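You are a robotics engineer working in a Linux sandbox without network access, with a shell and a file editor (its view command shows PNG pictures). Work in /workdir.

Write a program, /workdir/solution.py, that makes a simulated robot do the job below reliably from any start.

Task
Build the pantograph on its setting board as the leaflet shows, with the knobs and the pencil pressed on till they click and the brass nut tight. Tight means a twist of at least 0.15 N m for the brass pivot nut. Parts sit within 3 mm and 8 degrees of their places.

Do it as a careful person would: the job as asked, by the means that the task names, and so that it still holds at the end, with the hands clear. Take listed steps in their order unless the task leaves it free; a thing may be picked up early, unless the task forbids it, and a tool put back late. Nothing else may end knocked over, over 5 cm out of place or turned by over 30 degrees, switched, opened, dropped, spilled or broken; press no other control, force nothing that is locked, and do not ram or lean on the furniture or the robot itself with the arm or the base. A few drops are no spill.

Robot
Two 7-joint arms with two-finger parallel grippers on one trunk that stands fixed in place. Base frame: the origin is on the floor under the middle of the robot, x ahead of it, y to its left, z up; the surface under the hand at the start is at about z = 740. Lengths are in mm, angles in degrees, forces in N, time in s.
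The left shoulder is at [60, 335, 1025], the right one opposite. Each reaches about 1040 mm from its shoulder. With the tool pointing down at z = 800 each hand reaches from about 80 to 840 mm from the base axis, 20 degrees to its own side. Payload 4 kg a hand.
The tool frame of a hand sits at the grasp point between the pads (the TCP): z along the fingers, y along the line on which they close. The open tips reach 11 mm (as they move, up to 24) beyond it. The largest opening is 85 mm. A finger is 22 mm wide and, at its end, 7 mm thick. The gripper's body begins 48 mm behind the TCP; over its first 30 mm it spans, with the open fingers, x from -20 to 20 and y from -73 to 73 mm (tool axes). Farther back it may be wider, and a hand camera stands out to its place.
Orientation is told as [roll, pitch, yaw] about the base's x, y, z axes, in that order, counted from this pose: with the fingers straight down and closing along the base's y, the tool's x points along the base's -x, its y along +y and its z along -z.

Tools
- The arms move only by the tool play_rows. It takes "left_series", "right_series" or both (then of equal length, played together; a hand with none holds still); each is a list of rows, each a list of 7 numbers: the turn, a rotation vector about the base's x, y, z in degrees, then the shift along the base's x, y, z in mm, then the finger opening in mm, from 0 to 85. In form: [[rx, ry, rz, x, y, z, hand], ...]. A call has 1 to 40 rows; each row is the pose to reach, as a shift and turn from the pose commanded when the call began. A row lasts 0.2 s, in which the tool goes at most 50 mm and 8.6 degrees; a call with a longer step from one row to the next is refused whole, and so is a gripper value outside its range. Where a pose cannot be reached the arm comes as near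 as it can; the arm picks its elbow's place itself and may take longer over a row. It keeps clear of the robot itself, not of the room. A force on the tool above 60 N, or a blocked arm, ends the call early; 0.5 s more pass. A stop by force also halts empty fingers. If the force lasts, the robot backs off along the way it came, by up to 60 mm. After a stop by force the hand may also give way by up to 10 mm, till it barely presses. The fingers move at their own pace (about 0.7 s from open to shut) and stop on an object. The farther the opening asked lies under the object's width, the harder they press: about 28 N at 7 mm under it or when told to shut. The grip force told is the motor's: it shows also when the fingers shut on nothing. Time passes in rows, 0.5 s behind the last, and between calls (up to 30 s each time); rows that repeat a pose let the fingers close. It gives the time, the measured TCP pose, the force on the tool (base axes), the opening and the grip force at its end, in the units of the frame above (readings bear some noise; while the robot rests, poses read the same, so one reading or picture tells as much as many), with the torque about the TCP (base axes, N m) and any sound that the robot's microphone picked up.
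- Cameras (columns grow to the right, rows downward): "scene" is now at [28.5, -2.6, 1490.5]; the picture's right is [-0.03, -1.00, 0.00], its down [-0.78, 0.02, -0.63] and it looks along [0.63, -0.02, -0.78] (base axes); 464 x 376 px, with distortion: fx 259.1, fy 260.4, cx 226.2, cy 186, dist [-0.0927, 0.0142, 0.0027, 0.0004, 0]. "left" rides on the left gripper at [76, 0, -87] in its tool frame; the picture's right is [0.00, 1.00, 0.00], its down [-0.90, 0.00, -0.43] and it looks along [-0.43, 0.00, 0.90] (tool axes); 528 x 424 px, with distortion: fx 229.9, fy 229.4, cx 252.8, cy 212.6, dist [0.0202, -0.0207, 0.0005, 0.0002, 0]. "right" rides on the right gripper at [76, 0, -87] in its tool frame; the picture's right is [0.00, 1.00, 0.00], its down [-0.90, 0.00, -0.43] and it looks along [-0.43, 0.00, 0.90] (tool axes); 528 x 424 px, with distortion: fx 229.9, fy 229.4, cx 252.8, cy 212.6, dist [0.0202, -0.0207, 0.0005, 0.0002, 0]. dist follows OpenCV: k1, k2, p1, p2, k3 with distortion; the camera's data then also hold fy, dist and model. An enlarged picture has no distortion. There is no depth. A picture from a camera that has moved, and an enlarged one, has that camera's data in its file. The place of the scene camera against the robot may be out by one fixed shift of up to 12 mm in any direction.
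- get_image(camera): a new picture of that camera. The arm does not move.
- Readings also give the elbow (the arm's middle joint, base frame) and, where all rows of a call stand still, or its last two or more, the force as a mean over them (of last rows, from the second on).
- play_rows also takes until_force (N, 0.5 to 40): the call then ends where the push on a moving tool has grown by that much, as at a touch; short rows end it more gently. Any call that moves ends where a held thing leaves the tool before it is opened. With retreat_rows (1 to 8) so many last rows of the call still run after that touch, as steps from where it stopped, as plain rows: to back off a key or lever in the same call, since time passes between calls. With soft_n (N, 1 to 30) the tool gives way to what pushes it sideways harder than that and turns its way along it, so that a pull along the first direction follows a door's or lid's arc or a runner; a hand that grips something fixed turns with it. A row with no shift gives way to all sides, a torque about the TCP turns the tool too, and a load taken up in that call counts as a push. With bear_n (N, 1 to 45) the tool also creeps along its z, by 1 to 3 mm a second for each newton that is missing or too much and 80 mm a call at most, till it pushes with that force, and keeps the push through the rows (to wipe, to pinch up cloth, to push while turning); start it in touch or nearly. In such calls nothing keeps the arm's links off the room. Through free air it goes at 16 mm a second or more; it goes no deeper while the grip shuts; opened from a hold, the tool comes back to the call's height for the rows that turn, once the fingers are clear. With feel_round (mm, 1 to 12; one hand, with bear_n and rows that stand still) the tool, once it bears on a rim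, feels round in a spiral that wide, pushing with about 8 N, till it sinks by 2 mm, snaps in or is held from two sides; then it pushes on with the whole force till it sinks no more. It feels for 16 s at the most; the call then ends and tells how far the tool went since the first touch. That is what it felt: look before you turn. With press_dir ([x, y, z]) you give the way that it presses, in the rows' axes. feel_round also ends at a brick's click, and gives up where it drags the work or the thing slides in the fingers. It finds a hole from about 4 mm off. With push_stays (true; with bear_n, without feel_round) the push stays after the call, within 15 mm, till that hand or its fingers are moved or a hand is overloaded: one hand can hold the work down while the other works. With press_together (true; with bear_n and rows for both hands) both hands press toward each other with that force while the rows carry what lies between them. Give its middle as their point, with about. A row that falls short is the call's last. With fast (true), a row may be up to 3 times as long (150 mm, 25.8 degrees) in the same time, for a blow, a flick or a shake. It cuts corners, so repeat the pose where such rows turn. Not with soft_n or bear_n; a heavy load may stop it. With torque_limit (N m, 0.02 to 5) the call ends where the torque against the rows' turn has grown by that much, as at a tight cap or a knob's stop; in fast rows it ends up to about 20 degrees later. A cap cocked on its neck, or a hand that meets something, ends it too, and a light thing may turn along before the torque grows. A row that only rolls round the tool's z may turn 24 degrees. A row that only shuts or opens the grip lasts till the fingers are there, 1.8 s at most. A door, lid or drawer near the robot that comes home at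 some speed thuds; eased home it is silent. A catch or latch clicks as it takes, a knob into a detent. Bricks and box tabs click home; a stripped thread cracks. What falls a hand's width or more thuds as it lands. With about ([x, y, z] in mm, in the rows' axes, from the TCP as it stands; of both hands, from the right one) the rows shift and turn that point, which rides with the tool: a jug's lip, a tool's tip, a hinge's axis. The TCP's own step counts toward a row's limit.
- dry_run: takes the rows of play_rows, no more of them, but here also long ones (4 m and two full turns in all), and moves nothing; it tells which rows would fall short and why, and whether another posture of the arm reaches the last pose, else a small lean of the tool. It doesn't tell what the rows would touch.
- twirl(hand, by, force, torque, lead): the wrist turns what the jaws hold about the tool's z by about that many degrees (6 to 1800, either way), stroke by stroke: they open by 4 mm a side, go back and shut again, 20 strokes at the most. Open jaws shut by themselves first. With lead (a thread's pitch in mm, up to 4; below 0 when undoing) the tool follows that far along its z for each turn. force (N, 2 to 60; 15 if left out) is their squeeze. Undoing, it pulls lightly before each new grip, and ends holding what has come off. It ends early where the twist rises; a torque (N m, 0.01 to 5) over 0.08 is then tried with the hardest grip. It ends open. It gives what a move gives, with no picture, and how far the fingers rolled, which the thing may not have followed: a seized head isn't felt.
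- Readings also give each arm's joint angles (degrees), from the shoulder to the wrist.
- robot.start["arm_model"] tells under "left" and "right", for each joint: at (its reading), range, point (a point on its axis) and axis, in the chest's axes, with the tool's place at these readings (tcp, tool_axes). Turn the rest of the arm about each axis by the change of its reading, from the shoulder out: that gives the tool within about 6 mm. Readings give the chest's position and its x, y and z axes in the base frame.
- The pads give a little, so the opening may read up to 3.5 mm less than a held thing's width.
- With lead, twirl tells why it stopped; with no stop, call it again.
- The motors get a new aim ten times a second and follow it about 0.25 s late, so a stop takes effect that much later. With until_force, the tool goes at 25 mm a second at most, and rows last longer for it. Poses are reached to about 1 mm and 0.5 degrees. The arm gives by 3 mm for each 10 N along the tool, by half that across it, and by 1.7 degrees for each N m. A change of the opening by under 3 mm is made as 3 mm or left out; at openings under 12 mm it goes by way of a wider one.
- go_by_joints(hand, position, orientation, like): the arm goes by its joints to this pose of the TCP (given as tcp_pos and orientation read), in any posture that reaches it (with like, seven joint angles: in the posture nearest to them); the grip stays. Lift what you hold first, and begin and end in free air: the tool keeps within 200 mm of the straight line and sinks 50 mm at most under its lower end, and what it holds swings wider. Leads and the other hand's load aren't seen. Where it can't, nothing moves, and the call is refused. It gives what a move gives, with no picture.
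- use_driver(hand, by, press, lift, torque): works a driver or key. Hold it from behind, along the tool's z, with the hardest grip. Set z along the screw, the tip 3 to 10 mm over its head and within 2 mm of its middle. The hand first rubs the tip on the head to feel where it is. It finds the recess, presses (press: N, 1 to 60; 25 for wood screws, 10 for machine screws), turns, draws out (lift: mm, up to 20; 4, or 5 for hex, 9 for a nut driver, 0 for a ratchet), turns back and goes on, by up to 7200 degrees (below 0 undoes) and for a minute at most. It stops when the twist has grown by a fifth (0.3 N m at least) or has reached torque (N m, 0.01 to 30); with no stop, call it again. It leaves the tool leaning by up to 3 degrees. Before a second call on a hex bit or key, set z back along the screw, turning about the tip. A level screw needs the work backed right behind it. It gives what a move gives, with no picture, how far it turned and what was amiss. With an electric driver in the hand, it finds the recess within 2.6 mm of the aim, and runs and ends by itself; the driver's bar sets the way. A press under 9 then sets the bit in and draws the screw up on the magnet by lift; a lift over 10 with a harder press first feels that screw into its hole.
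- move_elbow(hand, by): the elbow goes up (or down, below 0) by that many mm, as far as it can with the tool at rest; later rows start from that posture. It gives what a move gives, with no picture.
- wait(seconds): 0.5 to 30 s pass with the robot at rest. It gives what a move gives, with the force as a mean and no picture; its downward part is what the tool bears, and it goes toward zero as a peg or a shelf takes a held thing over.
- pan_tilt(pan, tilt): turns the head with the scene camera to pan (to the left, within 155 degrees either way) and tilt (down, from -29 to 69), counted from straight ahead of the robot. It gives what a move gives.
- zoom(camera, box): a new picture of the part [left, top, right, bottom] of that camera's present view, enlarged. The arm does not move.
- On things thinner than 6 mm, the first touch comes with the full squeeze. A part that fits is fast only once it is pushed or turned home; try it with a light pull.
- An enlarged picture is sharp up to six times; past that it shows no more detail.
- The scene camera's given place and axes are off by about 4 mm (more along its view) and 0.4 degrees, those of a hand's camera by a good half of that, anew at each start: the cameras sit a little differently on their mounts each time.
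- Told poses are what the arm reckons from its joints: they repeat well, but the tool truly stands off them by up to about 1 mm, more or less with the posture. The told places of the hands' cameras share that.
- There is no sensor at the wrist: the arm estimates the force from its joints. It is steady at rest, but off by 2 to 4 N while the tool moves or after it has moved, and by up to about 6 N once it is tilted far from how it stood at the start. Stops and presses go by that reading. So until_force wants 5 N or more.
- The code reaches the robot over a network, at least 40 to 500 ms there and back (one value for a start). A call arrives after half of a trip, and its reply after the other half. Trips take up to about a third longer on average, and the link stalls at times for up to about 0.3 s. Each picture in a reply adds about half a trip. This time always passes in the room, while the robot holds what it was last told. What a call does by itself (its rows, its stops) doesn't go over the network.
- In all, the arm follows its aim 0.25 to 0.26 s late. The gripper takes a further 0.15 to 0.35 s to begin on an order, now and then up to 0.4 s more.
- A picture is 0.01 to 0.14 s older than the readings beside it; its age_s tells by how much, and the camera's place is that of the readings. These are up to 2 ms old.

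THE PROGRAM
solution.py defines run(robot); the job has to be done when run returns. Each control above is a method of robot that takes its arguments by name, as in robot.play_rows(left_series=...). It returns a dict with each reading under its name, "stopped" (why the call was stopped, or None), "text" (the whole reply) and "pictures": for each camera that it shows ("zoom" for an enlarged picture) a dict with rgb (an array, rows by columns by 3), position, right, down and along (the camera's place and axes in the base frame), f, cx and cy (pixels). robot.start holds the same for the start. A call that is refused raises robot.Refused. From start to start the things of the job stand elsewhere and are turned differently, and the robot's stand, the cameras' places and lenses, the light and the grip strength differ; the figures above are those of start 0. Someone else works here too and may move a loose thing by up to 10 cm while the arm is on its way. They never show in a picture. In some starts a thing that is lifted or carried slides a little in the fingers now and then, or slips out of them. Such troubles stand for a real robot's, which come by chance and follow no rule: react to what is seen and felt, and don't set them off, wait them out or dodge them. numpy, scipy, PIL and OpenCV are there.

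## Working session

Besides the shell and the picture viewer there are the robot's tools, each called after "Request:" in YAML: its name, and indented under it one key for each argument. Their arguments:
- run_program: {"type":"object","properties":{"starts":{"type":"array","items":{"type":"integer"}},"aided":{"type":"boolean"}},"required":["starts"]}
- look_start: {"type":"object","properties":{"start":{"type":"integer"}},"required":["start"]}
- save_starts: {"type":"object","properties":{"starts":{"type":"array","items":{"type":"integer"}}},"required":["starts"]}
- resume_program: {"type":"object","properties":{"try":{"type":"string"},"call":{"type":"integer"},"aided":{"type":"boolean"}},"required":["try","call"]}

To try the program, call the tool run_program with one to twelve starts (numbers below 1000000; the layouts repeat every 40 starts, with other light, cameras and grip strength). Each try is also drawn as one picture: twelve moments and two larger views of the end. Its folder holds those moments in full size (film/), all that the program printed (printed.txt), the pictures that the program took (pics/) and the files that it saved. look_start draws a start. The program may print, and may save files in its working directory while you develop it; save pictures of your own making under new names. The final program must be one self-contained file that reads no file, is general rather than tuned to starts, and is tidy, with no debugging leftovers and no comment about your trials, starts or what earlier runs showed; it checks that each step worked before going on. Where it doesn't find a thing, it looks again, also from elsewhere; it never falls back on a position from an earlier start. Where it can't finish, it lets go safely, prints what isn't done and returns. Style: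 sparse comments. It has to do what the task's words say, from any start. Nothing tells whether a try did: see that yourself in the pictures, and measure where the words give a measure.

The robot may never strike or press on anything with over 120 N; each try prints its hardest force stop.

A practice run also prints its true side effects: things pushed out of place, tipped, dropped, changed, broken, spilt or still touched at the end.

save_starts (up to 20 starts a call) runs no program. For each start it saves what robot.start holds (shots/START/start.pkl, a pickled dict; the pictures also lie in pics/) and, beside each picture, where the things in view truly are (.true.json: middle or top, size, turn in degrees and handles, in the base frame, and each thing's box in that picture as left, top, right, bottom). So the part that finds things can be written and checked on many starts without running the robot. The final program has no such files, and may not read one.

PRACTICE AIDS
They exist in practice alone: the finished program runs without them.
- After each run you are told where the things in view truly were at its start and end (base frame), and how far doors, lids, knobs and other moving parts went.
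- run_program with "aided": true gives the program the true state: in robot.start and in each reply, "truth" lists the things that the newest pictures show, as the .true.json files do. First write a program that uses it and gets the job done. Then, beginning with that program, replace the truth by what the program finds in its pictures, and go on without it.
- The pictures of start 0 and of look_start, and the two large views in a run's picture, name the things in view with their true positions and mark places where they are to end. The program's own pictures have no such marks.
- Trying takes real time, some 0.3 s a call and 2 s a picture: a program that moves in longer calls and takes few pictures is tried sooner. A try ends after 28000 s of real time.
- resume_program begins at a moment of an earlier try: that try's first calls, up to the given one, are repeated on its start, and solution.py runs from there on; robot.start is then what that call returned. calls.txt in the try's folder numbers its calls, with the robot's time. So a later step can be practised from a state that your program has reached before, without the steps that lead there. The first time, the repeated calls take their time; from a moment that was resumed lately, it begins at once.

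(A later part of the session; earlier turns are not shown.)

```bash
cd /workdir && cat src/65_find.py
```

```text
# Colour tests, as weights on the logarithms of red, green and blue against the tray's grey, and an offset.
WOOD, YELLOW, SHADE = [(2.2, 0, -2.2, 0)], [(0, 2.5, -2.5, -1.2)], [(-1.6, 0, 0, 1.3)]
TINTS = {GLIDE: [(0, 0, 3, -0.4), (-4, 0, 4, 1.5)], TRACER: [(2, -2, 0, -1.3)], KNOB: [(-2, 0, 0, -0.6)],
         NUT: YELLOW, PENCIL: YELLOW, SHORT_BAR: [(3, -3, 0, -0.9)], LONG_BAR: WOOD, PENCIL_BAR: WOOD}
LABELS = [((-108, 112), (-92, 168)), ((-106, -29), (-94, 29)), ((-107, -168), (-93, -112)), ((98, 62), (109, 166))]


def table_in(bright, tray):
    """The hull of the bright cells that join the tray, which leaves out the dark floor."""
    solid = cv2.morphologyEx((bright | tray).astype(np.uint8), cv2.MORPH_OPEN, np.ones((5, 5)))
    patches = cv2.connectedComponents(solid)[1]
    joined = np.isin(patches, patches[tray]) & (patches > 0)
    hull = cv2.convexHull(cv2.findNonZero(joined.astype(np.uint8)))
    return cv2.fillConvexPoly(np.zeros(bright.shape, np.uint8), hull, 1) > 0


class Chart:
    """Pictures from one place, laid out in the plane of the board's top, that tell where to look for parts."""

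    STEP = 2.0
    XS, YS = np.arange(-300, 300, STEP), np.arange(-640, 640, STEP)

    def __init__(self, views, ground):
        self.eye, self.ground, self.layers, self.tried = views[0].eye, ground, [], collections.defaultdict(list)
        self.grid = level_grid(self.XS, self.YS, 0.0)
        boxes = [box_points((x0, y0, TRAY), (x1, y1, top), 2) for x0, x1, y0, y1, top in FIXED]
        labels = [box_points((*low, 0), (*high, 0), 2) for low, high in LABELS]
        self.board = (np.abs(self.grid[..., :2]) < (116, 171)).all(-1)
        self.furniture = self.cover(boxes[2:] + labels + ON_BOARD + [box_points(h - 4, h + 4, 2) for h in HOLES])
        self.furniture |= self.cover(boxes[1:2]) & ~self.board
        sights = np.array([self.grid + (self.eye - self.grid) * z / self.eye[2] for z in (TABLE + 4, 40, 110)])
        self.leaflet = ((ground.over(sights, 3) < 0) & (sights[..., 0] > 136)).any(0)
        tray = self.cover(boxes[:1]) & ~self.furniture & ~self.board
        for view in views:
            shown = cv2.erode(view.shows(self.grid, 1).astype(np.uint8), np.ones((7, 7))) > 0
            image = np.log(view.sample(view.smooth, view.project(self.grid)) + 20)
            if (tray & shown).sum() > 500:
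                image -= np.median(image[tray & shown], 0)
                self.layers.append((image, shown & table_in(image[..., 0] * shown > 0.2, tray)))

    def cover(self, clouds):
        """The cells that these clouds of points hide."""
        mask = np.zeros(self.grid.shape[:2], np.uint8)
        for points in clouds:
            flat = self.eye + (points - self.eye) * self.eye[2] / (self.eye[2] - points[:, 2:])
            cells = np.round((flat[:, :2] - self.grid[0, 0, :2]) / self.STEP).astype(int)
            mask[tuple(np.clip(cells, 0, np.array(mask.shape) - 1).T)] = 1
        return cv2.dilate(mask, cv2.getStructuringElement(cv2.MORPH_ELLIPSE, (5, 5))) > 0

    def contrast(self, tint):
        """How well each cell passes the colour tests, where it is not part of a wide patch of that colour."""
        tests, disc = np.array(tint, np.float32).T, cv2.getStructuringElement(cv2.MORPH_ELLIPSE, (25, 25))
        best = np.zeros(self.board.shape, np.float32)
        for image, shown in self.layers:
            passed = np.maximum((image @ tests[:3] + tests[3]).min(-1), 0)
            best = np.maximum(best, cv2.morphologyEx(passed, cv2.MORPH_TOPHAT, disc) * shown)
        return best

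    def evidence(self, shape, parts):
        contrast = self.contrast(TINTS[shape])
        if shape is GLIDE:
            # On the white board only its pin and its shading show.
            contrast = np.where(self.board, self.contrast(SHADE), contrast)
        dimmed = self.furniture & (np.abs(self.grid[..., 1]) < 340) if shape in (GLIDE, TRACER) else self.furniture
        contrast = contrast * np.where(dimmed, 0.15, 1)
        known = self.cover([apply(part.pose, part.shape.skin) for part in parts] + self.tried[shape])
        return (np.minimum(contrast, 1.2) * ~known * ~self.leaflet).astype(np.float32)

    def likeliest(self, shape, parts, least):
        """The rough pose of what looks most like a further part of this shape, or None if the likeness is too weak."""
        evidence, best = self.evidence(shape, parts), (least, None, 0)
        for yaw in range(0, 180, 3) if isinstance(shape, Bar) else (0,):
            if isinstance(shape, Bar):
                mask = np.zeros((131, 131), np.float32)
                corners = cv2.boxPoints(((65, 65), (shape.extent[1], shape.extent[0]), -yaw))
                cv2.fillConvexPoly(mask, np.round(corners).astype(int), 1)
                response = cv2.filter2D(evidence, -1, mask / mask.sum(), borderType=cv2.BORDER_CONSTANT)
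            else:
                response = cv2.GaussianBlur(evidence, (0, 0), 2.5)
            if response.max() > best[0]:
                best = response.max(), self.grid[np.unravel_index(response.argmax(), response.shape)], yaw
        _, point, yaw = best
        if point is None:
            return None
        pose = level_pose(*point, yaw)
        patch = shape.skin if isinstance(shape, Bar) else box_points([-8] * 3, [8] * 3, 2)
        self.tried[shape].append(apply(pose, patch))
        note("likely", NAMES[shape], best[0], point[:2], yaw)  # DEV
        return self.settled(shape, pose)

    def settled(self, shape, pose):
        """Slides a pose along the line of sight to where the part would rest."""
        ground, sight = self.ground, unit(self.eye - pose[:3, 3])
        if shape is PENCIL and np.linalg.norm(cross(HOLDER_AT + 16 * UP - self.eye, sight)) < 22:
            return IN_HOLDER
        lift = 3 * (shape in (GLIDE, TRACER)) * UP
        foot = shape.skin[shape.skin[:, 2] == -4] + 2 * UP if isinstance(shape, Bar) else -8 * UP - 2 * lift
        levels = np.arange(TABLE, 70)
        free = np.array([ground.over(apply(pose, foot) + sight * z / sight[2], -3).min() >= 0 for z in levels])
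        lowest, first_met = levels[free.argmax()], levels[~free].max(initial=TABLE)
        return shifted(pose, sight * min((lowest + first_met) / 2, lowest + 14) / sight[2] + lift)


def tidy_pose(shape, pose):
    """Takes a slight tilt for none, and turns a round part's x axis downhill."""
    axes, tilt = pose[:3, :3], angle(pose[:3, 2], UP)
    if isinstance(shape, Bar):
        if tilt > 91 and not shape.socket:
            return tidy_pose(shape, pose @ rolled(180))
        return level_pose(*pose[:3, 3], heading(axes[:, 0])) if tilt < 0.8 else pose
    tilt = 0 if tilt < 3.5 else 180 if tilt > 176.5 else tilt
    return level_pose(*pose[:3, 3], heading(axes[:, 2]) if tilt % 180 else 0) @ pitched(tilt)


def crosswise_match(view, shape, pose):
    """The match of those edges that run across a bar in the picture, which are those of its ends and holes."""
    points, tangents = seen_edges(view, shape, pose)
    if not len(points):
        return 0.0
    pixels, normals = view.normals(points, tangents)
    across = np.abs((normals * view.normals(points, pose[:3, 0])[1]).sum(1)) < 0.8
    return view.nearest_edges(pixels, normals, 0.9)[1][across].sum() / max(across.sum(), 20)


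def overall(views, shape, poses, width):
    """One score from all views. Any straight line suits a bar's long edges, so its worst view and its ends count."""
    scores = [match([view], shape, pose, width) for view, pose in zip(views, poses)]
    if isinstance(shape, Bar):
        return min(*scores, 0.27 + np.mean([crosswise_match(view, shape, pose) for view, pose in zip(views, poses)]))
    return np.mean(scores)


def best_fit(views, ground, shape, rough, sight, spread):
    """The pose near a rough one, or along its line of sight, that the pictures bear out best."""
    among = [view.among(ground) for view in views]

    def score(pose):
        return overall(among, shape, [pose] * len(among), 0.4) * ground.bears(shape, pose)

    def search(pictures, known, starts, shifts):
        shifts = shifts + shifts[:, 2:] * (sight / sight[2] - UP)
        shifts = shifts[ground.bare.over(known[:3, 3] + shifts, -4) > 0]
        guesses = coarse_search(pictures, shape, starts, shifts) if len(shifts) else []
        borne = [i for i, pose in enumerate(guesses[:80]) if ground.bears(shape, pose)][:12]
        guesses = [pose for i, pose in enumerate(guesses) if i < 12 or i in borne]
        return max((refine(among, shape, pose) for pose in [known] + guesses), key=score)

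    if isinstance(shape, Bar):
        shifts = box_of_shifts(spread, spread, 25)
        starts = [level_pose(*rough[:3, 3], heading(rough[:3, 0]) + yaw) @ pitched(pitch)
                  for yaw in range(-8, 9) for pitch in (0, -3, 3, -6, 6, -10, 10, -15, 15)]
        best = search(views, rough, starts, shifts)
        if score(best) < 0.62:
            best = search(views, best, starts @ rolled(90), shifts)
            starts = [best @ pitched(pitch) @ rolled(roll) for pitch in (-2, 0, 2) for roll in range(0, 180, 12)]
            best = search(views, best, starts, box_of_shifts(10, 10, 10))
            best = max((best @ frame(at=slide * AHEAD) for slide in range(-70, 71)), key=score)
    else:
        best = search(views, rough, [frame(axes, rough[:3, 3]) for axes in sphere_axes(13)],
                      box_of_shifts(spread, spread, 25, 1.25))
        if score(best) < 0.7:
            # The thickest part is found most surely, so the finer search turns the shape about that.
            waist, step = shape.grips[0][0].mean(0), min(10, 290 / shape.reach)
            starts = [frame(axes, apply(best, waist) - axes @ waist) for axes in sphere_axes(step)]
            best = search(among, best, starts, box_of_shifts(5, 5, 10))
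    return tidy_pose(shape, refine(among, shape, best, (0.5, 0.4, 0.3, 0.3)))


def agreement(views, shape, pose):
    """The match where each view may shift the pose a little, since views disagree by up to a millimetre."""
    return overall(views, shape, [refine([view], shape, pose, (0.5, 0.4, 0.3), LEVEL) for view in views], 0.3)


def identify(cell, views, shape, pose):
    """Tells look-alikes apart: the tracer by its colour, the pencil bar by its socket, unless that is underneath."""
    if shape in (GLIDE, TRACER):
        flange = apply(pose, shape.skin[np.hypot(*shape.skin[:, :2].T) > 10] * (0.7, 0.7, 1))
        colour = np.median([view.sample(view.smooth, view.project(flange)) for view in views], (0, 1))
        return (TRACER if colour[0] > 1.6 * colour[1] else GLIDE), pose
    if shape is LONG_BAR and cell.lacks(PENCIL_BAR):
        ends = np.vstack([pose @ shape.spins, pose @ shape.spins @ rolled(180)])
        sockets, face_up = ends @ frame(at=SOCKET_AT - SOCKET.half * UP), ends[:, 2, 2] > -0.6
        scores = np.array([match(views, SOCKET, refine(views, SOCKET, socket, (1.0, 0.6, 0.4, 0.3), LEVEL))
                           for socket in sockets])
        note("  sockets", scores, face_up)  # DEV
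        if scores[face_up].max() > 0.36:
            return PENCIL_BAR, ends[np.argmax(scores * face_up)]
        if not cell.lacks(LONG_BAR):
            shown = face_up & np.any([view.shows(sockets[:, :3, 3], 10) for view in views], 0)
            borne = np.array([cell.ground().bears(PENCIL_BAR, end) for end in ends])
            return PENCIL_BAR, ends[np.argmax(scores + 0.3 * face_up - shown + 2 * borne)]
    return shape, pose


def examine(cell, shape, rough, sight=UP):
    """Looks closely at a place, and takes a part that shows there among the known ones."""
    try:
        views = cell.views_of(rough[:3, 3], shape.reach + 35)
    except Trouble:
        note("examine:", _why())  # DEV
        return None
    model, ground, sightings = LONG_BAR if shape is PENCIL_BAR else shape, cell.ground(), []
    for spread in (16, 34):
        shape, pose = identify(cell, views, model, best_fit(views, ground, model, rough, sight, spread))
        score = agreement([view.among(ground) for view in views], shape, pose) * ground.bears(shape, pose)
        note("examine" if spread < 20 else "  wider", NAMES[shape], rough[:3, 3], "->", pose[:3, 3], "tilt", angle(pose[:3, 2], UP), "score", score)  # DEV
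        if cell.lacks(shape):
            sightings.append((score, Part(shape, pose)))
            if score > (0.6 if isinstance(shape, Bar) else 0.48):
                break
    score, part = max(sightings, key=lambda sighting: sighting[0], default=(0, None))
    keep("examine", views, shape=NAMES[part.shape if part else shape], rough=rough, sight=sight, pose=part.pose if part else pose, score=score, parts=[(NAMES[p.shape], p.pose) for p in cell.parts])  # DEV
    if score > 0.48:
        cell.parts.append(part)
        return part
    cell.doubtful += [sighting for sighting in sightings if sighting[0] > 0.39]
    cell.vain_looks += 1
    return None


def charts(cell):
    """Ever more charts of the table: from the head first, then from the hands."""
    for _ in range(2):
        cell.park()
        views = [cell.scene_view(np.array([(x, y, TRAY) for x in (-270, 260) for y in span]))
                 for span in ((150, 580), (-220, 220), (-580, -150))]
        keep("scene", views, parts=[(NAMES[p.shape], p.pose) for p in cell.parts])  # DEV
        yield Chart(views, cell.bare)
    for x, y in ((-20, 0), (60, -380), (-120, -380), (-120, 380), (60, 380)):
        try:
            views = cell.views_of(vec(x, y, TRAY), 200)
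        except Trouble:
            continue
        keep("sweep", views, parts=[(NAMES[p.shape], p.pose) for p in cell.parts])  # DEV
        yield from (Chart([view], cell.bare) for view in views)


def survey(cell, needed=None):
    """Looks for all unknown parts, first where they were last seen. What was not found waits till it is needed."""
    shapes = [shape for shape in NAMES if shape is needed or shape not in cell.missing]
    cell.doubtful, lookouts = [], charts(cell)
    while cell.hints:
        shape, rough = cell.hints.pop()
        if cell.lacks(shape):
            examine(cell, shape, rough)
    while any(map(cell.lacks, shapes)) and cell.patient and (chart := next(lookouts, None)):
        for shape in shapes:
            least = 0.25
            while cell.lacks(shape) and (rough := chart.likeliest(shape, cell.parts, least)) is not None:
                least += 0.09 * (examine(cell, shape, rough, chart.eye - rough[:3, 3]) is None)
    cell.missing = list(filter(cell.lacks, NAMES))


def accept_doubtful(cell, shape):
    """Takes the best of the faint sightings for a part, less readily where a move has failed."""
    options = [(score - 0.05 * sum(np.linalg.norm(part.at - at) < 15 for at in cell.failures), part)
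               for score, part in cell.doubtful if part.shape is shape]
    if not options:
        raise Trouble(f"no {NAMES[shape]} was found")
    cell.parts.append(max(options, key=lambda option: option[0])[1])
    note("doubtful", NAMES[shape], cell.parts[-1].at, sorted(o[0] for o in options))  # DEV
```

Request:
run_program:
  starts: [24,25,26,27,28,29,30,31,32,33,34,35]

```text
start 24: the program ran to its end; ended at 895 s after 385 calls; force stops 0; side effects: none; picture: runs/030_start24/film.png
truly, at the start (base frame, mm): white glide middle [524.0, 453.0, 776.0], turned 162.0 degrees; white glide middle [581.0, 454.0, 776.0], turned 171.0 degrees; red tracer middle [734.0, 417.0, 764.0], turned 75.0 degrees; white glide middle [421.0, 360.0, 776.0], turned 82.0 degrees; plain long bar middle [570.0, 265.0, 764.0], turned -180.0 degrees; short bar middle [570.0, 330.0, 764.0], turned -180.0 degrees; pencil bar middle [570.0, -185.0, 770.0], turned -180.0 degrees; short bar middle [570.0, -250.0, 764.0], turned -180.0 degrees; pivot knob middle [572.0, -391.0, 747.0], turned 179.0 degrees; pivot knob middle [477.0, -360.0, 759.0], turned -69.0 degrees; pivot knob middle [698.0, -422.0, 747.0], turned -99.0 degrees; pivot knob middle [498.0, -286.0, 759.0], turned 155.0 degrees; brass pivot nut middle [434.0, -226.0, 759.0], turned 1.0 degrees; collared pencil middle [695.0, -260.0, 801.0], turned -90.0 degrees; setting board middle [595.0, 40.0, 776.0], turned -90.0 degrees; pantograph parts board middle [570.0, 40.0, 774.0], turned -90.0 degrees
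truly, at the end (base frame, mm): white glide middle [611.0, -29.0, 783.0], turned 38.0 degrees; white glide middle [610.0, 110.0, 783.0], turned 98.0 degrees; red tracer middle [525.0, 40.0, 783.0], turned 31.0 degrees; white glide middle [696.0, 41.0, 783.0], turned -72.0 degrees; plain long bar middle [610.0, 110.0, 788.0], turned 141.0 degrees; short bar middle [568.0, 6.0, 788.0], turned 140.0 degrees; pencil bar middle [611.0, -29.0, 802.0], turned -140.0 degrees; short bar middle [568.0, 75.0, 796.0], turned -141.0 degrees; pivot knob middle [611.0, -29.0, 807.0], turned 118.0 degrees; pivot knob middle [610.0, 110.0, 807.0], turned -6.0 degrees; pivot knob middle [525.0, 40.0, 807.0], turned 144.0 degrees; pivot knob middle [696.0, 41.0, 807.0], turned 107.0 degrees; brass pivot nut middle [525.0, 180.0, 799.0], turned 6.0 degrees; collared pencil middle [526.0, -99.0, 806.0], turned -74.0 degrees

start 25: the program ran to its end; ended at 988 s after 420 calls; force stops 0; side effects: none; picture: runs/030_start25/film.png
truly, at the start (base frame, mm): white glide middle [655.0, 454.0, 776.0], turned 131.0 degrees; white glide middle [776.0, 516.0, 751.0], turned 180.0 degrees; red tracer middle [452.0, 367.0, 764.0], turned 151.0 degrees; white glide middle [522.0, 370.0, 776.0], turned 51.0 degrees; plain long bar middle [620.0, 265.0, 764.0], turned -180.0 degrees; short bar middle [620.0, 330.0, 764.0], turned -180.0 degrees; pencil bar middle [620.0, -185.0, 770.0], turned -180.0 degrees; short bar middle [620.0, -250.0, 764.0], turned -180.0 degrees; pivot knob middle [455.0, -174.0, 747.0], turned -117.0 degrees; pivot knob middle [582.0, -375.0, 759.0], turned 13.0 degrees; pivot knob middle [453.0, -374.0, 747.0], turned -66.0 degrees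; pivot knob middle [811.0, -320.0, 747.0], turned 0.0 degrees; brass pivot nut middle [455.0, -314.0, 752.0], turned 79.0 degrees; collared pencil middle [745.0, -260.0, 801.0], turned -90.0 degrees; setting board middle [645.0, 40.0, 776.0], turned -90.0 degrees; pantograph parts board middle [620.0, 40.0, 774.0], turned -90.0 degrees
truly, at the end (base frame, mm): white glide middle [746.0, 41.0, 783.0], turned 101.0 degrees; red tracer middle [576.0, 40.0, 783.0], turned 60.0 degrees; white glide middle [661.0, 111.0, 783.0], turned 21.0 degrees; plain long bar middle [661.0, 111.0, 788.0], turned 141.0 degrees; short bar middle [619.0, 6.0, 788.0], turned 140.0 degrees; pencil bar middle [661.0, -29.0, 802.0], turned -141.0 degrees; short bar middle [619.0, 76.0, 796.0], turned -141.0 degrees; pivot knob middle [661.0, 111.0, 807.0], turned -147.0 degrees; pivot knob middle [746.0, 41.0, 807.0], turned 12.0 degrees; pivot knob middle [661.0, -29.0, 807.0], turned -36.0 degrees; pivot knob middle [576.0, 41.0, 807.0], turned 71.0 degrees; brass pivot nut middle [576.0, 180.0, 799.0], turned 20.0 degrees; collared pencil middle [576.0, -98.0, 806.0], turned -91.0 degrees

start 26: the program ran to its end; ended at 951 s after 454 calls; force stops 0; side effects: none; picture: runs/030_start26/film.png
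truly, at the start (base frame, mm): white glide middle [461.0, 301.0, 776.0], turned 81.0 degrees; white glide middle [394.0, 414.0, 764.0], turned 45.0 degrees; red tracer middle [614.0, 408.0, 776.0], turned -131.0 degrees; white glide middle [407.0, 321.0, 764.0], turned -85.0 degrees; plain long bar middle [570.0, 215.0, 764.0], turned -180.0 degrees; short bar middle [570.0, 280.0, 764.0], turned -180.0 degrees; pencil bar middle [570.0, -235.0, 770.0], turned -180.0 degrees; short bar middle [570.0, -300.0, 764.0], turned -180.0 degrees; pivot knob middle [711.0, -421.0, 759.0], turned 153.0 degrees; pivot knob middle [377.0, -153.0, 747.0], turned 122.0 degrees; pivot knob middle [461.0, -270.0, 759.0], turned -173.0 degrees; pivot knob middle [405.0, -305.0, 747.0], turned -34.0 degrees; brass pivot nut middle [456.0, -312.0, 759.0], turned -21.0 degrees; collared pencil middle [695.0, -310.0, 801.0], turned -90.0 degrees; setting board middle [595.0, -10.0, 776.0], turned -90.0 degrees; pantograph parts board middle [570.0, -10.0, 774.0], turned -90.0 degrees
truly, at the end (base frame, mm): white glide middle [696.0, -10.0, 783.0], turned 124.0 degrees; white glide middle [611.0, -80.0, 783.0], turned -139.0 degrees; red tracer middle [526.0, -10.0, 783.0], turned 153.0 degrees; white glide middle [610.0, 60.0, 783.0], turned -162.0 degrees; plain long bar middle [610.0, 60.0, 788.0], turned 141.0 degrees; short bar middle [568.0, -45.0, 788.0], turned 140.0 degrees; pencil bar middle [611.0, -80.0, 802.0], turned -140.0 degrees; short bar middle [568.0, 25.0, 796.0], turned -141.0 degrees; pivot knob middle [526.0, -10.0, 807.0], turned 161.0 degrees; pivot knob middle [610.0, 60.0, 807.0], turned -173.0 degrees; pivot knob middle [611.0, -80.0, 807.0], turned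 -4.0 degrees; brass pivot nut middle [525.0, 130.0, 799.0], turned -65.0 degrees; collared pencil middle [527.0, -150.0, 806.0], turned -75.0 degrees

start 27: the program ran to its end; ended at 865 s after 398 calls; force stops 0; side effects: none; picture: runs/030_start27/film.png
truly, at the start (base frame, mm): white glide middle [400.0, 171.0, 764.0], turned 87.0 degrees; white glide middle [492.0, 318.0, 764.0], turned -37.0 degrees; red tracer middle [535.0, 294.0, 776.0], turned 114.0 degrees; white glide middle [636.0, 299.0, 776.0], turned -170.0 degrees; plain long bar middle [570.0, 115.0, 764.0], turned -180.0 degrees; short bar middle [570.0, 180.0, 764.0], turned -180.0 degrees; pencil bar middle [570.0, -335.0, 770.0], turned -180.0 degrees; short bar middle [570.0, -400.0, 764.0], turned -180.0 degrees; pivot knob middle [611.0, -553.0, 747.0], turned 0.0 degrees; pivot knob middle [707.0, -521.0, 759.0], turned 170.0 degrees; pivot knob middle [569.0, -506.0, 759.0], turned -36.0 degrees; pivot knob middle [483.0, -455.0, 759.0], turned 90.0 degrees; brass pivot nut middle [471.0, -517.0, 759.0], turned 78.0 degrees; collared pencil middle [695.0, -410.0, 801.0], turned -90.0 degrees; setting board middle [595.0, -110.0, 776.0], turned -90.0 degrees; pantograph parts board middle [570.0, -110.0, 774.0], turned -90.0 degrees
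truly, at the end (base frame, mm): white glide middle [696.0, -109.0, 783.0], turned 57.0 degrees; white glide middle [610.0, -39.0, 783.0], turned -68.0 degrees; red tracer middle [526.0, -110.0, 783.0], turned 84.0 degrees; white glide middle [611.0, -179.0, 783.0], turned 174.0 degrees; plain long bar middle [611.0, -39.0, 788.0], turned 141.0 degrees; short bar middle [568.0, -74.0, 796.0], turned -141.0 degrees; pencil bar middle [611.0, -179.0, 802.0], turned -141.0 degrees; short bar middle [568.0, -144.0, 788.0], turned 141.0 degrees; pivot knob middle [526.0, -110.0, 807.0], turned 130.0 degrees; pivot knob middle [610.0, -39.0, 807.0], turned -144.0 degrees; pivot knob middle [611.0, -179.0, 807.0], turned -67.0 degrees; pivot knob middle [696.0, -109.0, 807.0], turned 135.0 degrees; brass pivot nut middle [525.0, 30.0, 799.0], turned 128.0 degrees; collared pencil middle [526.0, -249.0, 806.0], turned -75.0 degrees

start 28: the program ran to its end; ended at 962 s after 481 calls; force stops 0; side effects: none; picture: runs/030_start28/film.png
truly, at the start (base frame, mm): white glide middle [500.0, 518.0, 751.0], turned -179.0 degrees; white glide middle [436.0, 345.0, 776.0], turned 107.0 degrees; red tracer middle [502.0, 371.0, 776.0], turned -17.0 degrees; white glide middle [768.0, 517.0, 751.0], turned 175.0 degrees; plain long bar middle [570.0, 265.0, 764.0], turned -180.0 degrees; short bar middle [570.0, 330.0, 764.0], turned -180.0 degrees; pencil bar middle [570.0, -185.0, 770.0], turned -180.0 degrees; short bar middle [570.0, -250.0, 764.0], turned -180.0 degrees; pivot knob middle [400.0, -192.0, 749.0], turned -92.0 degrees; pivot knob middle [453.0, -413.0, 747.0], turned -123.0 degrees; pivot knob middle [425.0, -322.0, 759.0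], turned 4.0 degrees; pivot knob middle [509.0, -334.0, 759.0], turned 175.0 degrees; brass pivot nut middle [406.0, -81.0, 752.0], turned -66.0 degrees; collared pencil middle [695.0, -260.0, 801.0], turned -90.0 degrees; setting board middle [595.0, 40.0, 776.0], turned -90.0 degrees; pantograph parts board middle [570.0, 40.0, 774.0], turned -90.0 degrees
truly, at the end (base frame, mm): white glide middle [610.0, 110.0, 783.0], turned 170.0 degrees; white glide middle [695.0, 40.0, 783.0], turned -45.0 degrees; red tracer middle [525.0, 40.0, 783.0], turned -62.0 degrees; plain long bar middle [610.0, 111.0, 788.0], turned 141.0 degrees; short bar middle [568.0, 5.0, 788.0], turned 141.0 degrees; pencil bar middle [611.0, -30.0, 802.0], turned -140.0 degrees; short bar middle [568.0, 76.0, 796.0], turned -141.0 degrees; pivot knob middle [610.0, -30.0, 807.0], turned 133.0 degrees; pivot knob middle [525.0, 40.0, 807.0], turned 60.0 degrees; pivot knob middle [695.0, 40.0, 807.0], turned -57.0 degrees; pivot knob middle [610.0, 110.0, 807.0], turned 129.0 degrees; brass pivot nut middle [525.0, 180.0, 799.0], turned -109.0 degrees; collared pencil middle [526.0, -100.0, 806.0], turned -73.0 degrees

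start 29: the program ran to its end; ended at 795 s after 386 calls; force stops 0; side effects: none; picture: runs/030_start29/film.png
truly, at the start (base frame, mm): white glide middle [584.0, 324.0, 764.0], turned -73.0 degrees; white glide middle [487.0, -57.0, 776.0], turned 70.0 degrees; red tracer middle [703.0, 306.0, 776.0], turned -36.0 degrees; white glide middle [763.0, 294.0, 776.0], turned -121.0 degrees; plain long bar middle [620.0, 115.0, 764.0], turned -180.0 degrees; short bar middle [620.0, 180.0, 764.0], turned -180.0 degrees; pencil bar middle [620.0, -335.0, 770.0], turned -180.0 degrees; short bar middle [620.0, -400.0, 764.0], turned -180.0 degrees; pivot knob middle [487.0, -426.0, 759.0], turned 39.0 degrees; pivot knob middle [437.0, -549.0, 747.0], turned 26.0 degrees; pivot knob middle [729.0, -542.0, 747.0], turned 64.0 degrees; pivot knob middle [767.0, -507.0, 759.0], turned 151.0 degrees; brass pivot nut middle [492.0, -251.0, 759.0], turned -94.0 degrees; collared pencil middle [745.0, -410.0, 801.0], turned -90.0 degrees; setting board middle [645.0, -110.0, 776.0], turned -90.0 degrees; pantograph parts board middle [620.0, -110.0, 774.0], turned -90.0 degrees
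truly, at the end (base frame, mm): white glide middle [660.0, -180.0, 783.0], turned 146.0 degrees; white glide middle [745.0, -110.0, 783.0], turned 22.0 degrees; red tracer middle [576.0, -109.0, 783.0], turned -64.0 degrees; white glide middle [661.0, -39.0, 783.0], turned -148.0 degrees; plain long bar middle [660.0, -39.0, 788.0], turned 140.0 degrees; short bar middle [618.0, -74.0, 796.0], turned 39.0 degrees; pencil bar middle [660.0, -180.0, 802.0], turned -141.0 degrees; short bar middle [618.0, -144.0, 788.0], turned 140.0 degrees; pivot knob middle [661.0, -39.0, 807.0], turned 72.0 degrees; pivot knob middle [576.0, -109.0, 807.0], turned -130.0 degrees; pivot knob middle [660.0, -180.0, 807.0], turned 169.0 degrees; pivot knob middle [745.0, -110.0, 807.0], turned -178.0 degrees; brass pivot nut middle [576.0, 31.0, 799.0], turned -87.0 degrees; collared pencil middle [575.0, -249.0, 806.0], turned -45.0 degrees

start 30: the program ran to its end; ended at 834 s after 381 calls; force stops 0; side effects: none; picture: runs/030_start30/film.png
truly, at the start (base frame, mm): white glide middle [451.0, 342.0, 776.0], turned -123.0 degrees; white glide middle [537.0, 393.0, 776.0], turned 170.0 degrees; red tracer middle [469.0, 419.0, 764.0], turned -127.0 degrees; white glide middle [587.0, 469.0, 751.0], turned -180.0 degrees; plain long bar middle [570.0, 215.0, 764.0], turned -180.0 degrees; short bar middle [570.0, 280.0, 764.0], turned -180.0 degrees; pencil bar middle [570.0, -235.0, 770.0], turned -180.0 degrees; short bar middle [570.0, -300.0, 764.0], turned -180.0 degrees; pivot knob middle [669.0, -465.0, 747.0], turned -116.0 degrees; pivot knob middle [488.0, -347.0, 759.0], turned -71.0 degrees; pivot knob middle [438.0, -364.0,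 759.0], turned 72.0 degrees; pivot knob middle [704.0, -415.0, 759.0], turned 77.0 degrees; brass pivot nut middle [526.0, -410.0, 759.0], turned 153.0 degrees; collared pencil middle [695.0, -310.0, 801.0], turned -90.0 degrees; setting board middle [595.0, -10.0, 776.0], turned -90.0 degrees; pantograph parts board middle [570.0, -10.0, 774.0], turned -90.0 degrees
truly, at the end (base frame, mm): white glide middle [610.0, 61.0, 783.0], turned 162.0 degrees; white glide middle [695.0, -9.0, 783.0], turned -174.0 degrees; red tracer middle [526.0, -9.0, 783.0], turned -172.0 degrees; white glide middle [611.0, -80.0, 783.0], turned 177.0 degrees; plain long bar middle [610.0, 61.0, 788.0], turned 141.0 degrees; short bar middle [568.0, -45.0, 788.0], turned 140.0 degrees; pencil bar middle [611.0, -79.0, 802.0], turned -140.0 degrees; short bar middle [568.0, 26.0, 796.0], turned -141.0 degrees; pivot knob middle [526.0, -9.0, 807.0], turned 137.0 degrees; pivot knob middle [610.0, 61.0, 807.0], turned -26.0 degrees; pivot knob middle [611.0, -80.0, 807.0], turned 102.0 degrees; pivot knob middle [695.0, -9.0, 807.0], turned 107.0 degrees; brass pivot nut middle [525.0, 130.0, 799.0], turned -127.0 degrees; collared pencil middle [527.0, -150.0, 806.0], turned -75.0 degrees

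start 31: the program ran to its end; ended at 980 s after 492 calls; force stops 0; side effects: none; picture: runs/030_start31/film.png
truly, at the start (base frame, mm): white glide middle [435.0, 355.0, 776.0], turned 176.0 degrees; white glide middle [444.0, 469.0, 764.0], turned 47.0 degrees; red tracer middle [700.0, 470.0, 753.0], turned 180.0 degrees; white glide middle [447.0, 308.0, 776.0], turned -127.0 degrees; plain long bar middle [570.0, 265.0, 764.0], turned -180.0 degrees; short bar middle [570.0, 330.0, 764.0], turned -180.0 degrees; pencil bar middle [570.0, -185.0, 770.0], turned -180.0 degrees; short bar middle [570.0, -250.0, 764.0], turned -180.0 degrees; pivot knob middle [420.0, -103.0, 759.0], turned -22.0 degrees; pivot knob middle [417.0, -332.0, 759.0], turned -83.0 degrees; pivot knob middle [438.0, -225.0, 759.0], turned -148.0 degrees; pivot knob middle [573.0, -365.0, 759.0], turned -138.0 degrees; brass pivot nut middle [406.0, -374.0, 752.0], turned 61.0 degrees; collared pencil middle [695.0, -260.0, 801.0], turned -90.0 degrees; setting board middle [595.0, 40.0, 776.0], turned -90.0 degrees; pantograph parts board middle [570.0, 40.0, 774.0], turned -90.0 degrees
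truly, at the end (base frame, mm): white glide middle [611.0, -29.0, 783.0], turned 130.0 degrees; white glide middle [610.0, 111.0, 783.0], turned 2.0 degrees; red tracer middle [526.0, 41.0, 783.0], turned -140.0 degrees; white glide middle [696.0, 40.0, 783.0], turned 98.0 degrees; plain long bar middle [610.0, 110.0, 788.0], turned 141.0 degrees; short bar middle [569.0, 5.0, 788.0], turned 140.0 degrees; pencil bar middle [611.0, -29.0, 802.0], turned -140.0 degrees; short bar middle [568.0, 76.0, 796.0], turned -141.0 degrees; pivot knob middle [696.0, 40.0, 807.0], turned 38.0 degrees; pivot knob middle [526.0, 41.0, 807.0], turned -69.0 degrees; pivot knob middle [610.0, 111.0, 807.0], turned -117.0 degrees; pivot knob middle [611.0, -29.0, 807.0], turned 176.0 degrees; brass pivot nut middle [406.0, -374.0, 752.0], turned 61.0 degrees; collared pencil middle [695.0, -260.0, 801.0], turned -90.0 degrees
Stopped: the left arm fell short.
Not done: the brass nut; the pencil.

start 32: the program ran to its end; ended at 883 s after 353 calls; force stops 0; side effects: none; picture: runs/030_start32/film.png
truly, at the start (base frame, mm): white glide middle [416.0, 518.0, 764.0], turned 162.0 degrees; white glide middle [437.0, 425.0, 776.0], turned 110.0 degrees; red tracer middle [469.0, 506.0, 776.0], turned 19.0 degrees; white glide middle [705.0, 458.0, 776.0], turned -66.0 degrees; plain long bar middle [570.0, 315.0, 764.0], turned -180.0 degrees; short bar middle [570.0, 380.0, 764.0], turned -180.0 degrees; pencil bar middle [570.0, -135.0, 770.0], turned -180.0 degrees; short bar middle [570.0, -200.0, 764.0], turned -180.0 degrees; pivot knob middle [451.0, -218.0, 759.0], turned 128.0 degrees; pivot knob middle [464.0, -307.0, 759.0], turned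 -80.0 degrees; pivot knob middle [643.0, -329.0, 759.0], turned 31.0 degrees; pivot knob middle [711.0, -293.0, 759.0], turned -7.0 degrees; brass pivot nut middle [405.0, -87.0, 749.0], turned 61.0 degrees; collared pencil middle [695.0, -210.0, 801.0], turned -90.0 degrees; setting board middle [595.0, 90.0, 776.0], turned -90.0 degrees; pantograph parts board middle [570.0, 90.0, 774.0], turned -90.0 degrees
truly, at the end (base frame, mm): white glide middle [610.0, 161.0, 783.0], turned 113.0 degrees; white glide middle [696.0, 91.0, 783.0], turned 80.0 degrees; red tracer middle [526.0, 91.0, 783.0], turned -28.0 degrees; white glide middle [611.0, 21.0, 783.0], turned -113.0 degrees; plain long bar middle [611.0, 161.0, 788.0], turned 141.0 degrees; short bar middle [569.0, 56.0, 788.0], turned 141.0 degrees; pencil bar middle [611.0, 21.0, 802.0], turned -140.0 degrees; short bar middle [568.0, 126.0, 796.0], turned -141.0 degrees; pivot knob middle [696.0, 91.0, 807.0], turned 158.0 degrees; pivot knob middle [526.0, 91.0, 807.0], turned 40.0 degrees; pivot knob middle [611.0, 21.0, 807.0], turned 61.0 degrees; pivot knob middle [610.0, 161.0, 807.0], turned 9.0 degrees; brass pivot nut middle [525.0, 231.0, 799.0], turned 14.0 degrees; collared pencil middle [527.0, -49.0, 806.0], turned -60.0 degrees

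start 33: the program ran to its end; ended at 910 s after 412 calls; force stops 0; side effects: none; picture: runs/030_start33/film.png
truly, at the start (base frame, mm): white glide middle [452.0, 262.0, 776.0], turned -16.0 degrees; white glide middle [439.0, 335.0, 776.0], turned 77.0 degrees; red tracer middle [424.0, 419.0, 764.0], turned 55.0 degrees; white glide middle [612.0, 404.0, 776.0], turned -72.0 degrees; plain long bar middle [570.0, 215.0, 764.0], turned -180.0 degrees; short bar middle [570.0, 280.0, 764.0], turned -180.0 degrees; pencil bar middle [570.0, -235.0, 770.0], turned -180.0 degrees; short bar middle [570.0, -300.0, 764.0], turned -180.0 degrees; pivot knob middle [577.0, -468.0, 747.0], turned 26.0 degrees; pivot knob middle [435.0, -386.0, 759.0], turned 21.0 degrees; pivot knob middle [480.0, -351.0, 759.0], turned 117.0 degrees; pivot knob middle [599.0, -384.0, 759.0], turned -102.0 degrees; brass pivot nut middle [437.0, -113.0, 759.0], turned 108.0 degrees; collared pencil middle [695.0, -310.0, 801.0], turned -90.0 degrees; setting board middle [595.0, -10.0, 776.0], turned -90.0 degrees; pantograph parts board middle [570.0, -10.0, 774.0], turned -90.0 degrees
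truly, at the end (base frame, mm): white glide middle [611.0, 61.0, 783.0], turned -47.0 degrees; white glide middle [611.0, -79.0, 783.0], turned -58.0 degrees; red tracer middle [526.0, -9.0, 783.0], turned -20.0 degrees; white glide middle [696.0, -9.0, 783.0], turned -72.0 degrees; plain long bar middle [611.0, 60.0, 788.0], turned 141.0 degrees; short bar middle [568.0, -44.0, 788.0], turned 140.0 degrees; pencil bar middle [611.0, -79.0, 802.0], turned -141.0 degrees; short bar middle [568.0, 26.0, 796.0], turned -141.0 degrees; pivot knob middle [526.0, -9.0, 807.0], turned -107.0 degrees; pivot knob middle [611.0, -79.0, 807.0], turned 51.0 degrees; pivot knob middle [611.0, 61.0, 807.0], turned 159.0 degrees; pivot knob middle [696.0, -9.0, 807.0], turned -115.0 degrees; brass pivot nut middle [526.0, 130.0, 799.0], turned 123.0 degrees; collared pencil middle [526.0, -149.0, 806.0], turned -74.0 degrees

start 34: the program ran to its end; ended at 1044 s after 467 calls; force stops 0; side effects: none; picture: runs/030_start34/film.png
truly, at the start (base frame, mm): white glide middle [614.0, 569.0, 751.0], turned 1.0 degrees; white glide middle [466.0, 309.0, 776.0], turned -78.0 degrees; red tracer middle [469.0, 470.0, 776.0], turned -165.0 degrees; white glide middle [697.0, 507.0, 776.0], turned -54.0 degrees; plain long bar middle [620.0, 315.0, 764.0], turned -180.0 degrees; short bar middle [620.0, 380.0, 764.0], turned -180.0 degrees; pencil bar middle [620.0, -135.0, 770.0], turned -180.0 degrees; short bar middle [620.0, -200.0, 764.0], turned -180.0 degrees; pivot knob middle [478.0, -212.0, 759.0], turned 23.0 degrees; pivot knob middle [786.0, -273.0, 747.0], turned -4.0 degrees; pivot knob middle [479.0, -318.0, 759.0], turned 139.0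 degrees; pivot knob middle [523.0, -255.0, 759.0], turned -94.0 degrees; brass pivot nut middle [472.0, -266.0, 759.0], turned -30.0 degrees; collared pencil middle [745.0, -210.0, 801.0], turned -90.0 degrees; pantograph parts board middle [620.0, 90.0, 774.0], turned -90.0 degrees; setting board middle [645.0, 90.0, 776.0], turned -90.0 degrees
truly, at the end (base frame, mm): white glide middle [661.0, 21.0, 783.0], turned 12.0 degrees; white glide middle [661.0, 160.0, 783.0], turned -90.0 degrees; red tracer middle [576.0, 90.0, 783.0], turned 149.0 degrees; white glide middle [746.0, 90.0, 783.0], turned -85.0 degrees; plain long bar middle [661.0, 160.0, 788.0], turned 141.0 degrees; short bar middle [619.0, 55.0, 788.0], turned 140.0 degrees; pencil bar middle [661.0, 21.0, 802.0], turned -140.0 degrees; short bar middle [619.0, 126.0, 796.0], turned -141.0 degrees; pivot knob middle [746.0, 90.0, 807.0], turned 53.0 degrees; pivot knob middle [576.0, 90.0, 807.0], turned 57.0 degrees; pivot knob middle [661.0, 160.0, 807.0], turned 138.0 degrees; pivot knob middle [661.0, 21.0, 807.0], turned -64.0 degrees; brass pivot nut middle [575.0, 230.0, 799.0], turned -19.0 degrees; collared pencil middle [577.0, -50.0, 806.0], turned -75.0 degrees

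start 35: the program ran to its end; ended at 796 s after 365 calls; force stops 0; side effects: none; picture: runs/030_start35/film.png
truly, at the start (base frame, mm): white glide middle [407.0, 215.0, 764.0], turned 107.0 degrees; white glide middle [492.0, 337.0, 776.0], turned 126.0 degrees; red tracer middle [709.0, 384.0, 776.0], turned 54.0 degrees; white glide middle [494.0, 417.0, 764.0], turned 161.0 degrees; plain long bar middle [570.0, 215.0, 764.0], turned -180.0 degrees; short bar middle [570.0, 280.0, 764.0], turned -180.0 degrees; pencil bar middle [570.0, -235.0, 770.0], turned -180.0 degrees; short bar middle [570.0, -300.0, 764.0], turned -180.0 degrees; pivot knob middle [401.0, -270.0, 747.0], turned -153.0 degrees; pivot knob middle [536.0, -440.0, 747.0], turned 54.0 degrees; pivot knob middle [456.0, -315.0, 759.0], turned -49.0 degrees; pivot knob middle [714.0, -372.0, 759.0], turned -178.0 degrees; brass pivot nut middle [427.0, -113.0, 759.0], turned 178.0 degrees; collared pencil middle [695.0, -310.0, 801.0], turned -90.0 degrees; setting board middle [595.0, -10.0, 776.0], turned -90.0 degrees; pantograph parts board middle [570.0, -10.0, 774.0], turned -90.0 degrees
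truly, at the end (base frame, mm): white glide middle [611.0, -79.0, 783.0], turned 79.0 degrees; white glide middle [695.0, -9.0, 783.0], turned 158.0 degrees; red tracer middle [526.0, -9.0, 783.0], turned 11.0 degrees; white glide middle [611.0, 61.0, 783.0], turned 130.0 degrees; plain long bar middle [610.0, 61.0, 788.0], turned 141.0 degrees; short bar middle [569.0, -44.0, 788.0], turned 140.0 degrees; pencil bar middle [611.0, -79.0, 802.0], turned -140.0 degrees; short bar middle [569.0, 26.0, 796.0], turned -141.0 degrees; pivot knob middle [611.0, -79.0, 807.0], turned -123.0 degrees; pivot knob middle [526.0, -9.0, 807.0], turned -170.0 degrees; pivot knob middle [611.0, 61.0, 807.0], turned -19.0 degrees; brass pivot nut middle [525.0, 131.0, 799.0], turned -177.0 degrees; collared pencil middle [526.0, -149.0, 806.0], turned -71.0 degrees
```

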